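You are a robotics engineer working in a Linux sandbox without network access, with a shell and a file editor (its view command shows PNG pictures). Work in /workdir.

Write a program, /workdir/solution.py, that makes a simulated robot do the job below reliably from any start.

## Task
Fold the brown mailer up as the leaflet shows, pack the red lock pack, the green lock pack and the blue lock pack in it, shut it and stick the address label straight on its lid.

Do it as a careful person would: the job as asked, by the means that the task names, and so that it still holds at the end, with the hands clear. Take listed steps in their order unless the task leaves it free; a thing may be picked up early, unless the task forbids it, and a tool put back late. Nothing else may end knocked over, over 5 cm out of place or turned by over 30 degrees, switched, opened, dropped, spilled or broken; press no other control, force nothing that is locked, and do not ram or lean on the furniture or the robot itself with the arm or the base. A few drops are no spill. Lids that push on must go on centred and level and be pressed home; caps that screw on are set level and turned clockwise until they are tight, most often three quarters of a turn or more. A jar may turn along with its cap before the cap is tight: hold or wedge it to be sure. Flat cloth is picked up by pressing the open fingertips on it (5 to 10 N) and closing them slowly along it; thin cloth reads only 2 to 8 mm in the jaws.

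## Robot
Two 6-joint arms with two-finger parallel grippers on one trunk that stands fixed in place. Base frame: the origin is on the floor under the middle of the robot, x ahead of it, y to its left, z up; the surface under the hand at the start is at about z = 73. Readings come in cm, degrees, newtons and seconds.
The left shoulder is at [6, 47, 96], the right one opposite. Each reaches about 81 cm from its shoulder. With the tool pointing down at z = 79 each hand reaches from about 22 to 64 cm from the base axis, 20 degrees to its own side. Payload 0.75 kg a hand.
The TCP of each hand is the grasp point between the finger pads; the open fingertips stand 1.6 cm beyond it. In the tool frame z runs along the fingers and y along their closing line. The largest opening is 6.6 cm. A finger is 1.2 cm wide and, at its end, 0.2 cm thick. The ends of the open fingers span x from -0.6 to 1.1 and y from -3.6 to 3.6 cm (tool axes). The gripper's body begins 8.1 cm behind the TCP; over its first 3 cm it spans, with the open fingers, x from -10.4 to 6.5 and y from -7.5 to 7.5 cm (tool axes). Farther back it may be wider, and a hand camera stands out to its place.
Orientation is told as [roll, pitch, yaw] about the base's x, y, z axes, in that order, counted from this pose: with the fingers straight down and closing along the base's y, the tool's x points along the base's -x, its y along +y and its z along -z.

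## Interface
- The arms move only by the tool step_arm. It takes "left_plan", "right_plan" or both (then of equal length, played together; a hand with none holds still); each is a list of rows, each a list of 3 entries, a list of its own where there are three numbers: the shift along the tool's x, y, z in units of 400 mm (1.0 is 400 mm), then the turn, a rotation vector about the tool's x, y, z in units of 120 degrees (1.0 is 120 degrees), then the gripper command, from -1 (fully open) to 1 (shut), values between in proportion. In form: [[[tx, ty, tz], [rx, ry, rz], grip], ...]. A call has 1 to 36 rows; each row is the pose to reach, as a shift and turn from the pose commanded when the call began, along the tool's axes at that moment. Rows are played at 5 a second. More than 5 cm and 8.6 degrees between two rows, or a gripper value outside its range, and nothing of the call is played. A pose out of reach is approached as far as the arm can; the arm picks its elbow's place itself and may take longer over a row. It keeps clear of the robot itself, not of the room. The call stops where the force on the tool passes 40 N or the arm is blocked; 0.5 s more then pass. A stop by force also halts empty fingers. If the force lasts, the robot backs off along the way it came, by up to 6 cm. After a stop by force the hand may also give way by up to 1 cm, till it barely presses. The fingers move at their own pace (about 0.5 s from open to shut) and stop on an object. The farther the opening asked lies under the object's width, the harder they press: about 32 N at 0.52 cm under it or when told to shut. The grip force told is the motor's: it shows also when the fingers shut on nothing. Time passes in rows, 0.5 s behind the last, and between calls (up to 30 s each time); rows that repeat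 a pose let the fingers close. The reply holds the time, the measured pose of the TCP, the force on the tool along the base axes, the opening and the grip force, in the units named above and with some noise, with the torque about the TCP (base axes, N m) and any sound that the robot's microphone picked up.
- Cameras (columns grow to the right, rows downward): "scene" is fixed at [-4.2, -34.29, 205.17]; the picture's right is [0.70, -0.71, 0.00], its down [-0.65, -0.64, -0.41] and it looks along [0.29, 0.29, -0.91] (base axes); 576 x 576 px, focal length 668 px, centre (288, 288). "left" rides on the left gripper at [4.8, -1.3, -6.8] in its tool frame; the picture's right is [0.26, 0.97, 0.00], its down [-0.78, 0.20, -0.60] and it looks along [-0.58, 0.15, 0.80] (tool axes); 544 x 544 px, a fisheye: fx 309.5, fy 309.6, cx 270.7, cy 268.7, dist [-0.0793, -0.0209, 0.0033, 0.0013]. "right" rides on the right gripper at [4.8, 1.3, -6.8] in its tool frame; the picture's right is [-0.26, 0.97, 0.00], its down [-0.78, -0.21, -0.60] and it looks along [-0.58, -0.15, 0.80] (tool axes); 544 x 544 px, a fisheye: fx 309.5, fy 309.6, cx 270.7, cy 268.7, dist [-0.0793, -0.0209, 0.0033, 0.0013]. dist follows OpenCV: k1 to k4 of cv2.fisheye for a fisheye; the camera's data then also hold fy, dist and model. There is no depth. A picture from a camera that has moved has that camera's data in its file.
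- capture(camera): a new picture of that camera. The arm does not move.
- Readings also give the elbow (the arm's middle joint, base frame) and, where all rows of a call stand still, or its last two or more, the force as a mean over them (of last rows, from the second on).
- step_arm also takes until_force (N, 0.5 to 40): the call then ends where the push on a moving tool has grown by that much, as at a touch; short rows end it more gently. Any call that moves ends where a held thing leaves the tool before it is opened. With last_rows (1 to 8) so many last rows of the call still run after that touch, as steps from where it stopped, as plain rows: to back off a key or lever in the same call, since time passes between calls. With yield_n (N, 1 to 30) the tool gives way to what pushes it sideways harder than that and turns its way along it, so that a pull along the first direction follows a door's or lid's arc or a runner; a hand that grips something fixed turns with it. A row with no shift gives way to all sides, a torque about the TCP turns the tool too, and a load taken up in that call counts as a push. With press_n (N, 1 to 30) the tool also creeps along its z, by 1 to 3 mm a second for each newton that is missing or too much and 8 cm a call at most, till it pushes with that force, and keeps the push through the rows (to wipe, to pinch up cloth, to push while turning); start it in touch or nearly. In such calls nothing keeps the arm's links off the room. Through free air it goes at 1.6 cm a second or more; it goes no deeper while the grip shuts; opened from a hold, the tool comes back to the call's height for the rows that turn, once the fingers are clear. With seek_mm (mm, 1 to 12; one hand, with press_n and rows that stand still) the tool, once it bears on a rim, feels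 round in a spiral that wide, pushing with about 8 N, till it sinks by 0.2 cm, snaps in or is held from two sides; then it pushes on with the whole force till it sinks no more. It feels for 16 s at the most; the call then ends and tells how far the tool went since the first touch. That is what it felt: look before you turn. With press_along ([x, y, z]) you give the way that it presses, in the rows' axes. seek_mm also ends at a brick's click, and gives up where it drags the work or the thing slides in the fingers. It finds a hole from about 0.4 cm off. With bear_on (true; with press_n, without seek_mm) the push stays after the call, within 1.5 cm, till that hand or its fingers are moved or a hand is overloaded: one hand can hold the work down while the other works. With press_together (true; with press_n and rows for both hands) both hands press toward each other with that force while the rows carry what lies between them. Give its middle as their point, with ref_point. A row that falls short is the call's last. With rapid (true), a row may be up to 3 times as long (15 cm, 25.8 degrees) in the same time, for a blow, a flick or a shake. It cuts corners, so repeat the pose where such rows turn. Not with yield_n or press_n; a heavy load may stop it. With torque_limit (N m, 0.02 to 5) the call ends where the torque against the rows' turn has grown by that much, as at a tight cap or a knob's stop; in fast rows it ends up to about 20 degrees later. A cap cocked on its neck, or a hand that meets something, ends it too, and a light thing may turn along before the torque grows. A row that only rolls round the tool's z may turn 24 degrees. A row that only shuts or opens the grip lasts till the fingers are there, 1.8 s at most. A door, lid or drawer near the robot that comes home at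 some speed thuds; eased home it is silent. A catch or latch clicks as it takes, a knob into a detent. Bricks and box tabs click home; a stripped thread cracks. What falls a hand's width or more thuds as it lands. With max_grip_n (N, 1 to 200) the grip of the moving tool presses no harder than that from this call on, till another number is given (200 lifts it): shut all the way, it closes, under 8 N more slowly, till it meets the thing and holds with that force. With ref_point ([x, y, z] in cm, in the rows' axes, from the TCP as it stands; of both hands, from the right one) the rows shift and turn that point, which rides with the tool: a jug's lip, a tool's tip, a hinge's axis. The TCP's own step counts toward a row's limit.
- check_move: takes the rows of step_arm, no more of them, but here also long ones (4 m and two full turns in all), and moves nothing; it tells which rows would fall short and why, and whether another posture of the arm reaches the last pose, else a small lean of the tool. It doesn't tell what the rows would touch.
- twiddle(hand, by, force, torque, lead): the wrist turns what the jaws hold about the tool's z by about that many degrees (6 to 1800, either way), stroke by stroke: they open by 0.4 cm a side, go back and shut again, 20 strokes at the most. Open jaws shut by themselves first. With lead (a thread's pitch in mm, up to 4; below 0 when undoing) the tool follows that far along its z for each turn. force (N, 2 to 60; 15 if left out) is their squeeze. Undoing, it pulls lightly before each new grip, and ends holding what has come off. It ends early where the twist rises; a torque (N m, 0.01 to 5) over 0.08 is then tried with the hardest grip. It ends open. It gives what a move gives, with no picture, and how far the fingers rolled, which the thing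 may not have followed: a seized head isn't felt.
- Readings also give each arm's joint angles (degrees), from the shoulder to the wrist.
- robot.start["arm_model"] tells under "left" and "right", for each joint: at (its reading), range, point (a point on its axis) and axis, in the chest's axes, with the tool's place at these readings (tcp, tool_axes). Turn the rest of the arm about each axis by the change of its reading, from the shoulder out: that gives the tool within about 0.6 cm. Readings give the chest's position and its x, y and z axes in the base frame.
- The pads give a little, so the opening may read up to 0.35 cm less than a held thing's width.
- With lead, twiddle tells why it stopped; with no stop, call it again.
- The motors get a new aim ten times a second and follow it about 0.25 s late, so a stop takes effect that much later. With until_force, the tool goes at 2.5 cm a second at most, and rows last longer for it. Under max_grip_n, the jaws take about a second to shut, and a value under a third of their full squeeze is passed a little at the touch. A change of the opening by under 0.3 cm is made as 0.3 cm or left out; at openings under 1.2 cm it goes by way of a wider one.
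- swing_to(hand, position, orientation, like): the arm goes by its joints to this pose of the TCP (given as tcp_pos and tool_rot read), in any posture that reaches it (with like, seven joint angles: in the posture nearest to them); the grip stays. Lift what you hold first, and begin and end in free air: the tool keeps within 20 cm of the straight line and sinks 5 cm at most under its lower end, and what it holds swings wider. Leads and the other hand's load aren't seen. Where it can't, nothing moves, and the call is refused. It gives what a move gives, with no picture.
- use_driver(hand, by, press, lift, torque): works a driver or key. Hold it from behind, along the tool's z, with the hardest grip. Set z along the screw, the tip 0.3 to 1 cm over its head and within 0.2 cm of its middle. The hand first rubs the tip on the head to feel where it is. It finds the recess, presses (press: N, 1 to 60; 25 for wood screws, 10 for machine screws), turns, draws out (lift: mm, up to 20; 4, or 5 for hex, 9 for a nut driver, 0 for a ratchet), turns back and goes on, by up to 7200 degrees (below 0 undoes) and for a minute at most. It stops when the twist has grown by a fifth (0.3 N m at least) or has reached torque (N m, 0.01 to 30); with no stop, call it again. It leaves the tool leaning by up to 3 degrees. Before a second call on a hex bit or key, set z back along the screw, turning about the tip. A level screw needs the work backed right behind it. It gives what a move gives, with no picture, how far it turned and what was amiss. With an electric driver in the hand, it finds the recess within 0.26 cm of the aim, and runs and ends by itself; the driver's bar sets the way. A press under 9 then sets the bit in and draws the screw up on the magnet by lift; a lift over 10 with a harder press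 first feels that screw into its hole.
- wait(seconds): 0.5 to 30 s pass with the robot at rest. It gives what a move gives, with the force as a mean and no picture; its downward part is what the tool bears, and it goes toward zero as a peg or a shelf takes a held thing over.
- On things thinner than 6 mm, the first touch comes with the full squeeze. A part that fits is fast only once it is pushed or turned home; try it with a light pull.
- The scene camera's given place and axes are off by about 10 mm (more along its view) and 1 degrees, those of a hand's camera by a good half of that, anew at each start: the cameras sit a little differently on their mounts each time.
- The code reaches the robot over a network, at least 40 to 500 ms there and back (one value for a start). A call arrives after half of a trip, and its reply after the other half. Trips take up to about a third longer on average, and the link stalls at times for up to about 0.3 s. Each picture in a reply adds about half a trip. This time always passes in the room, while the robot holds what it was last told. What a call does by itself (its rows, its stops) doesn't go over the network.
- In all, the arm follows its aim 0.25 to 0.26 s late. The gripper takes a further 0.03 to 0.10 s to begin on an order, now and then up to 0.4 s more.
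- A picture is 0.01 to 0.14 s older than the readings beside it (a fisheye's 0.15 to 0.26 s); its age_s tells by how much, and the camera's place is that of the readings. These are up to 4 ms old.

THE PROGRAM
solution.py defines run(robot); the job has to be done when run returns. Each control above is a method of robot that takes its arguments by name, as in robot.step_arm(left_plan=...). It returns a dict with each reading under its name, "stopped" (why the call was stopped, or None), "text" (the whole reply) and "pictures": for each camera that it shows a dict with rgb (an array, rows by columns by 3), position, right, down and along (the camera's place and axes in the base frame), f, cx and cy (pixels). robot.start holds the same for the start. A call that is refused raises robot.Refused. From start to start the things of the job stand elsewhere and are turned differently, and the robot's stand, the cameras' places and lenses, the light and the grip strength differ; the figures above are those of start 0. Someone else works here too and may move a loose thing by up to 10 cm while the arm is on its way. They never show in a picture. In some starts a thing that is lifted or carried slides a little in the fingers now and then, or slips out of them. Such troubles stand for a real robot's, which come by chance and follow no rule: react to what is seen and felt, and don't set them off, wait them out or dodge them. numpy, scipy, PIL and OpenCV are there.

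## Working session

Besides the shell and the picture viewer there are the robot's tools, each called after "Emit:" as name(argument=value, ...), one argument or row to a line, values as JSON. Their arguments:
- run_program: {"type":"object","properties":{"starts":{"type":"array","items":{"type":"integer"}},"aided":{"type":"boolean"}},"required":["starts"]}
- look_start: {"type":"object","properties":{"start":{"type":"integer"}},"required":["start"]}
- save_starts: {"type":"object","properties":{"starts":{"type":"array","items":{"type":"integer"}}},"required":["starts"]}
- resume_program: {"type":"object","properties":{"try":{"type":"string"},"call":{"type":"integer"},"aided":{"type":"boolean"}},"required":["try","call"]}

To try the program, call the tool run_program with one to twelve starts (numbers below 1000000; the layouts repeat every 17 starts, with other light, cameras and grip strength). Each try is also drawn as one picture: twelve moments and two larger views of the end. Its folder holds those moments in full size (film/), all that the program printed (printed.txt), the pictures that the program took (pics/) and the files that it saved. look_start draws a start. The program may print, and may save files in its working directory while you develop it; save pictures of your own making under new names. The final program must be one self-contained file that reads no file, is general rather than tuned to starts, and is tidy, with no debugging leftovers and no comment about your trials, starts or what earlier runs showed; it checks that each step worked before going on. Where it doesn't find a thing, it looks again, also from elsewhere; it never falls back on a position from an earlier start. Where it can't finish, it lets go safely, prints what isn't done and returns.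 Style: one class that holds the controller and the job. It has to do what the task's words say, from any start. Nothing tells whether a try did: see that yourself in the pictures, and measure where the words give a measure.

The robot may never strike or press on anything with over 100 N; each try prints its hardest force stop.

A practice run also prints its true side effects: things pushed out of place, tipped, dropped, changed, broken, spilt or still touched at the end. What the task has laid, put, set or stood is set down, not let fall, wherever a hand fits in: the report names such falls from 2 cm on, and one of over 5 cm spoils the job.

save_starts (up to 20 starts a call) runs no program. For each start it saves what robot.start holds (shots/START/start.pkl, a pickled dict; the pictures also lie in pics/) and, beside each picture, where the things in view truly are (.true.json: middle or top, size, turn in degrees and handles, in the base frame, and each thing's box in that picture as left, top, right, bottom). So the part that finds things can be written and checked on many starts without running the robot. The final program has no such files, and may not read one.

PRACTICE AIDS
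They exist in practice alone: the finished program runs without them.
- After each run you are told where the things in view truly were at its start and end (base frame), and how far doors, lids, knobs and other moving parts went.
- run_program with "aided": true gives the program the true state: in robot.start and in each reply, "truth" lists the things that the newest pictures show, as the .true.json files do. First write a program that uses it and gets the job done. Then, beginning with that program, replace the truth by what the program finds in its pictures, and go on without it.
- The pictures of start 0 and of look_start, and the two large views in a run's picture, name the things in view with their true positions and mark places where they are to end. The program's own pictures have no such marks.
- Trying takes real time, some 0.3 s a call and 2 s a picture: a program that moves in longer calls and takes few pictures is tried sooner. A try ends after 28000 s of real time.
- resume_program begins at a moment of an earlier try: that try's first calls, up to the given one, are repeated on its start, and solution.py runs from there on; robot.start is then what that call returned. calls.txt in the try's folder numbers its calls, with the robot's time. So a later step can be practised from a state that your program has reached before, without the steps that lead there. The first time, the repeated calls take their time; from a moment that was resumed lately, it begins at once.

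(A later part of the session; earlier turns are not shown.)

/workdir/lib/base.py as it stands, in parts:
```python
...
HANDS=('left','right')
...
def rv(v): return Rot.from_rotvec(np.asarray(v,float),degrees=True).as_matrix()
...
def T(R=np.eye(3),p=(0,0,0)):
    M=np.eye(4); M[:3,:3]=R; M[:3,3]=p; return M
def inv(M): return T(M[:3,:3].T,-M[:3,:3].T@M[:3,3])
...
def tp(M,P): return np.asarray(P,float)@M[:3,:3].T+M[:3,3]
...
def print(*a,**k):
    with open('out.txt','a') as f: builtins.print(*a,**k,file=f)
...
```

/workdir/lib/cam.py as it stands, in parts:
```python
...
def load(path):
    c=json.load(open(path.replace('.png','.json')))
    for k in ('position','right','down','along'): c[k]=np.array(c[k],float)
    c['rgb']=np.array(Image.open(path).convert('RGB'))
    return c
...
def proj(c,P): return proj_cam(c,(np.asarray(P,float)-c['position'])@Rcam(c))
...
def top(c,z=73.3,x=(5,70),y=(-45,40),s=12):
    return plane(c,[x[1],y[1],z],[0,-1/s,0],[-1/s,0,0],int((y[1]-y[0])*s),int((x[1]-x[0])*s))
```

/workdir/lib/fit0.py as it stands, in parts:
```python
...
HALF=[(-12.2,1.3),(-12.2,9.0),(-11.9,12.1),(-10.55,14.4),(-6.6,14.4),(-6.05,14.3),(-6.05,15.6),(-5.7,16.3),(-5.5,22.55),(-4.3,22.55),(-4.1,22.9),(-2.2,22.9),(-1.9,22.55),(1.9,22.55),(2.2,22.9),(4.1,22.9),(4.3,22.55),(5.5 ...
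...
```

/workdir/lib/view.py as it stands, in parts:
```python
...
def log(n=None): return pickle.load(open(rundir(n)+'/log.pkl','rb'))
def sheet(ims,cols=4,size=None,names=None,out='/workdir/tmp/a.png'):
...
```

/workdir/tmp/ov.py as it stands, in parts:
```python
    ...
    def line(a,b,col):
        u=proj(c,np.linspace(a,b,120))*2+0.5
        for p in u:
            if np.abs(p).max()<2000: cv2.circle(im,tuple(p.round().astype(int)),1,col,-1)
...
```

View /workdir/tmp/a.png

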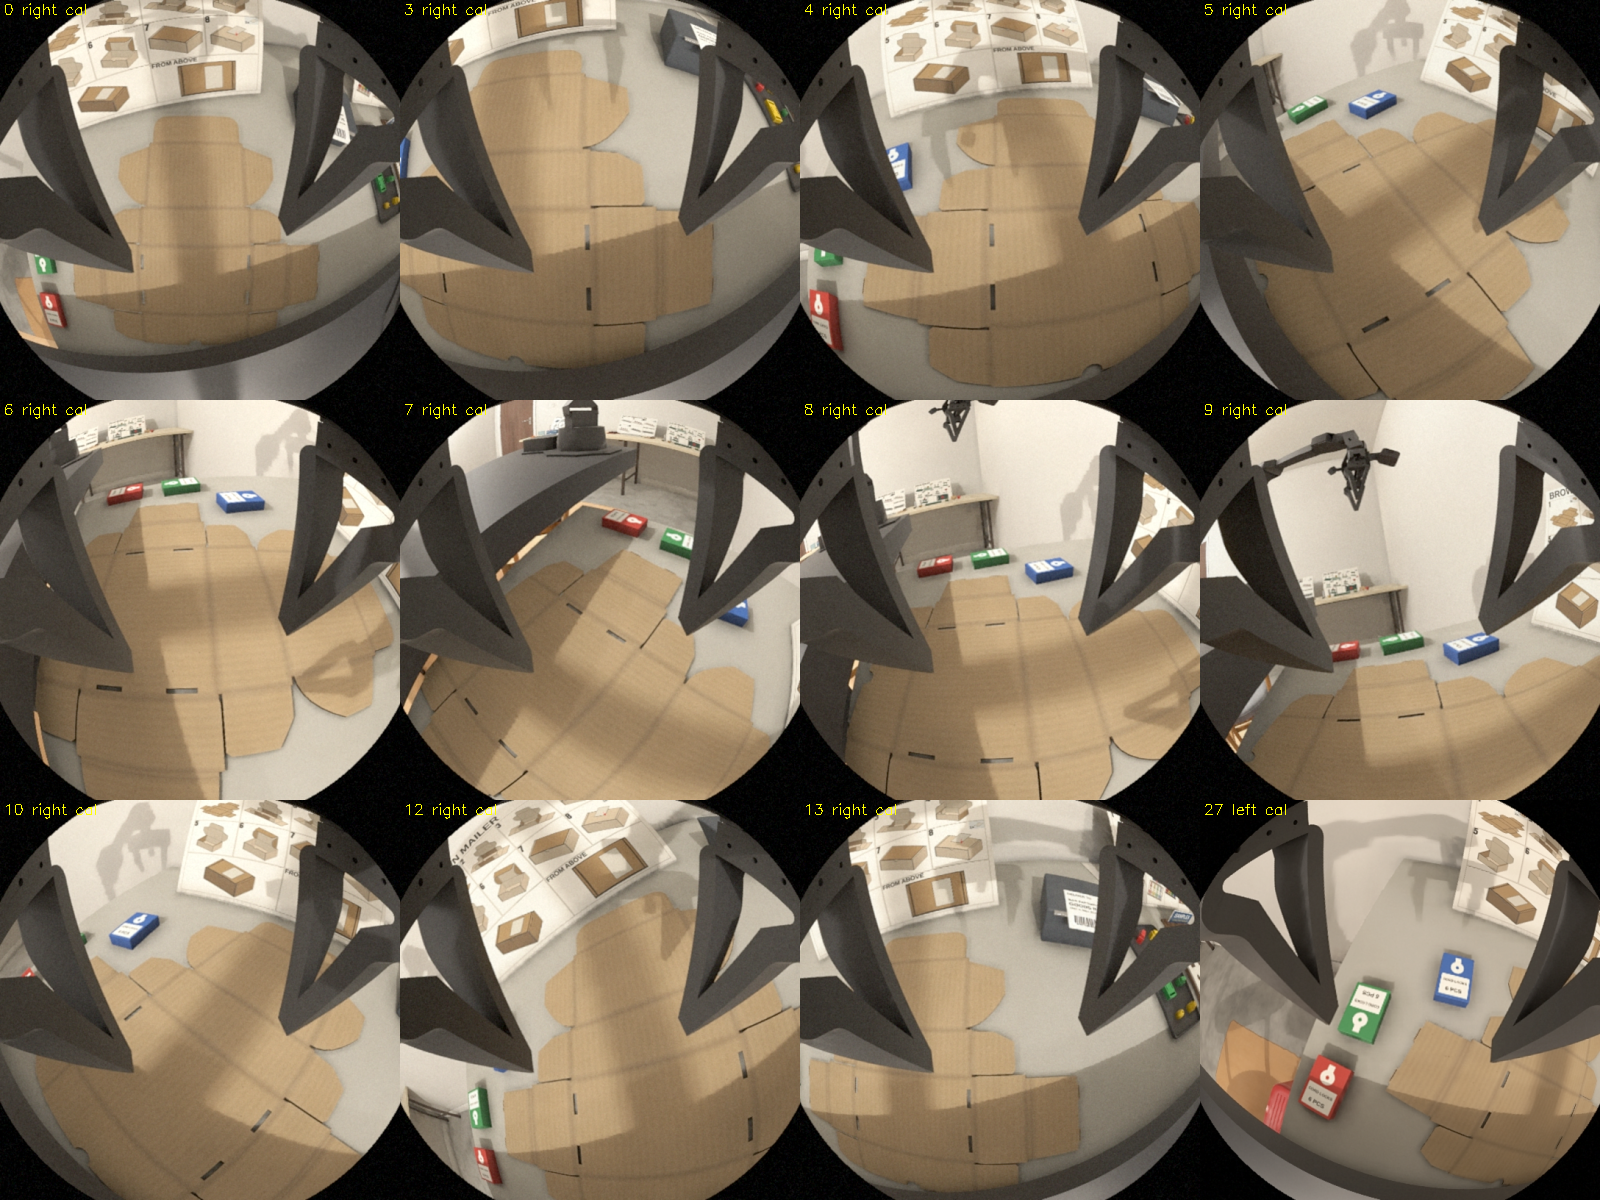

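```bash
cd /workdir; cat > tmp/col.py <<'E'
import sys; sys.path.insert(0,'/workdir/lib')
from fit0 import *
ims=[]
for n in range(17):
    S=pickle.load(open(f'shots/{n}/start.pkl','rb')); tr=json.load(open(f'shots/{n}/pics/000_scene.true.json'))['things']
    tr+=json.load(open(f'shots/{n}/pics/000_right.true.json'))['things']
    b=[t for t in tr if t['name']=='brown mailer'][0]; B=T(rv([0,0,b['yaw']+90]),b['centre'][:2]+[73.3]); out=''
    for h in HANDS:
        c=S['pictures'][h]; f=gaussian_filter(c['rgb'].astype(np.float32),(1,1,0))
        g=np.array([[x,y,0] for x in np.arange(-5,22,1.) for y in np.arange(-6,6,1.)]); t=np.array([[x,y,73] for x in np.arange(20,55,1.) for y in np.arange(-35,30,1.)])
        l=tp(inv(B),t); t=t[(np.abs(l[:,1])>26)|((np.abs(l[:,1])>17)&(l[:,0]>9))]
        for P in (tp(B,g),t):
            u=proj(c,P); v=np.stack([map_coordinates(f[...,k],[u[:,1],u[:,0]],order=1) for k in range(3)],1); v=v[v.mean(1)>80]
            if len(v)<10: out+=' none            '; continue
            out+=' %.2f %.2f %3d |'%(np.median(np.log(v[:,0]/v[:,2])),np.median(np.log(v[:,0]/v[:,1])),np.median(v.mean(1)))
        out+='|'
    print(n,out,b['centre'],b['yaw']+90)
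    ims.append(S['pictures']['right']['rgb'][::-1,::-1])
view.sheet(ims,6,266)
E
python3 tmp/col.py
```

```text
0  0.65 0.26  88 | 0.24 0.09 110 || 0.74 0.32  96 | 0.31 0.13 141 || [25.6, -6.6, 73.1] -9.0
1  0.64 0.25 139 | 0.25 0.09 165 || 0.74 0.31 122 | 0.34 0.14 148 || [25.8, 3.1, 73.1] 21.0
2  0.67 0.29  98 | 0.23 0.10 146 || 0.71 0.29  97 | 0.27 0.11 145 || [23.6, -4.7, 73.1] -2.0
3  0.61 0.24  97 | 0.18 0.05 132 || 0.63 0.23  96 | 0.23 0.06 127 || [27.2, -11.1, 73.1] 22.0
4  0.66 0.27  99 | 0.25 0.09 131 || 0.64 0.25  91 | 0.20 0.06 137 || [28.7, -3.6, 73.1] -13.0
5  0.55 0.19 123 | 0.15 0.03 144 || 0.52 0.18 136 | 0.13 0.03 146 || [25.8, 4.2, 73.1] 18.0
6  0.64 0.24 102 | 0.20 0.06 159 || 0.62 0.24  95 | 0.18 0.06 145 || [27.4, -3.2, 73.1] -6.0
7  0.65 0.26 144 | 0.30 0.12 131 || 0.67 0.26 140 | 0.28 0.11 173 || [30.5, -5.2, 73.1] 37.0
8  0.60 0.21 114 | 0.20 0.06 199 || 0.62 0.22 106 | 0.19 0.05 157 || [29.6, -7.0, 73.1] -1.0
9  0.70 0.29 133 | 0.30 0.13 163 || 0.66 0.24 108 | 0.25 0.08 133 || [30.3, 0.9, 73.2] 22.0
10  0.69 0.24 118 | 0.27 0.08 144 || 0.61 0.20 145 | 0.21 0.05 172 || [30.3, -12.0, 73.1] 10.0
11  0.59 0.23 107 | 0.19 0.06 140 || 0.56 0.22 147 | 0.17 0.07 158 || [26.7, 9.0, 73.2] -14.0
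12  0.65 0.25 105 | 0.20 0.07 148 || 0.75 0.31  98 | 0.31 0.13 130 || [31.1, -2.3, 73.1] -17.0
13  0.71 0.29 115 | 0.27 0.11 181 || 0.72 0.31 100 | 0.27 0.12 162 || [23.9, -6.0, 73.1] 8.0
14  0.72 0.31 147 | 0.32 0.15 181 || 0.63 0.24 106 | 0.21 0.06 139 || [25.6, -6.1, 73.1] -9.0
15  0.64 0.31  93 | 0.23 0.13 121 || 0.63 0.29  96 | 0.23 0.11 119 || [31.3, -6.9, 73.1] 22.0
16  0.63 0.26 141 | 0.23 0.10 182 || 0.62 0.25 135 | 0.20 0.09 174 || [30.2, -8.4, 73.1] -6.0
```

View /workdir/tmp/a.png

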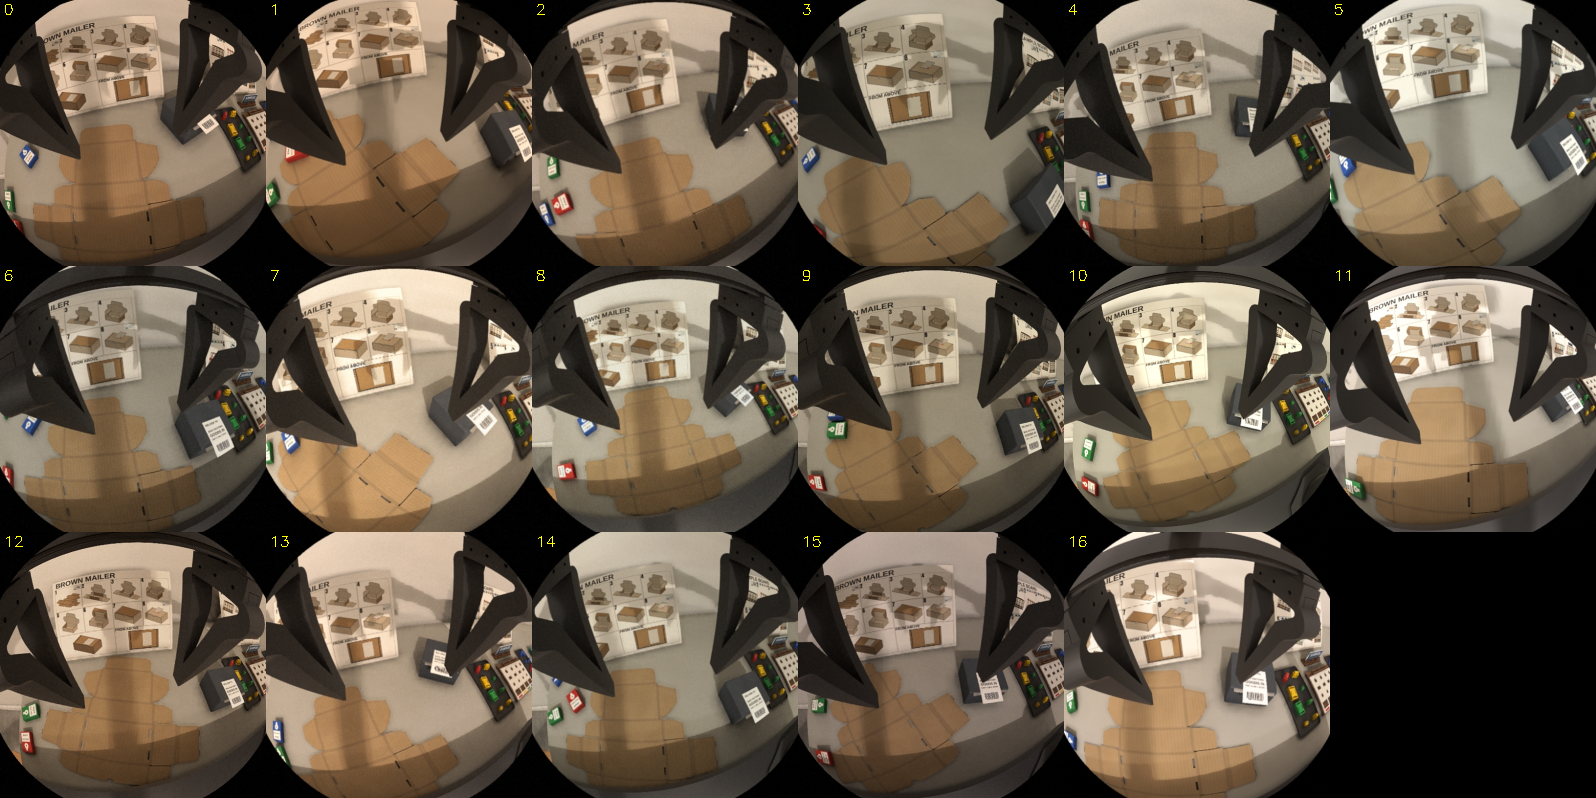

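```bash
cd /workdir; cat > tmp/lay.py <<'E'
import sys; sys.path.insert(0,'/workdir/lib')
from fit0 import *
ims=[]
for n in range(17):
    S=pickle.load(open(f'shots/{n}/start.pkl','rb')); tr={}
    for c in ('scene','left','right'):
        for t in json.load(open(f'shots/{n}/pics/000_{c}.true.json'))['things']: tr[t['name']]=t
    s=4; im=top(S['pictures']['scene'],73,(8,78),(-55,45),s).copy(); im=(255*(im/255.)**0.7).astype(np.uint8)
    px=lambda P:np.c_[(45-P[:,1])*s,(78-P[:,0])*s].round().astype(np.int32)
    b=tr['brown mailer']; B=T(rv([0,0,b['yaw']+90]),b['centre']); H=np.array(HALF); O=np.r_[H,(H*[1,-1])[::-1]]
    cv2.polylines(im,[px(tp(B,np.c_[O,0*O[:,0]]))],True,(255,255,0))
    for k,col in (('red lock pack',(255,0,0)),('green lock pack',(0,255,0)),('blue lock pack',(0,90,255)),('address label',(255,0,255))):
        if k not in tr: print(n,'no',k); continue
        t=tr[k]; M=T(rv([0,0,t['yaw']]),t['centre']); Q=np.array([[1,1,0],[1,-1,0],[-1,-1,0],[-1,1,0]])*np.array(t['size'])/2
        cv2.polylines(im,[px(tp(M,Q))],True,col,2)
    for x in range(20,71,10): cv2.line(im,(0,(78-x)*s),(6,(78-x)*s),(0,255,255))
    for y in range(-50,41,10): cv2.line(im,((45-y)*s,0),((45-y)*s,6 if y else 20),(0,255,255))
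    ims.append(im)
view.sheet(ims,4,400)
E
python3 tmp/lay.py
```

```text
(no output)
```

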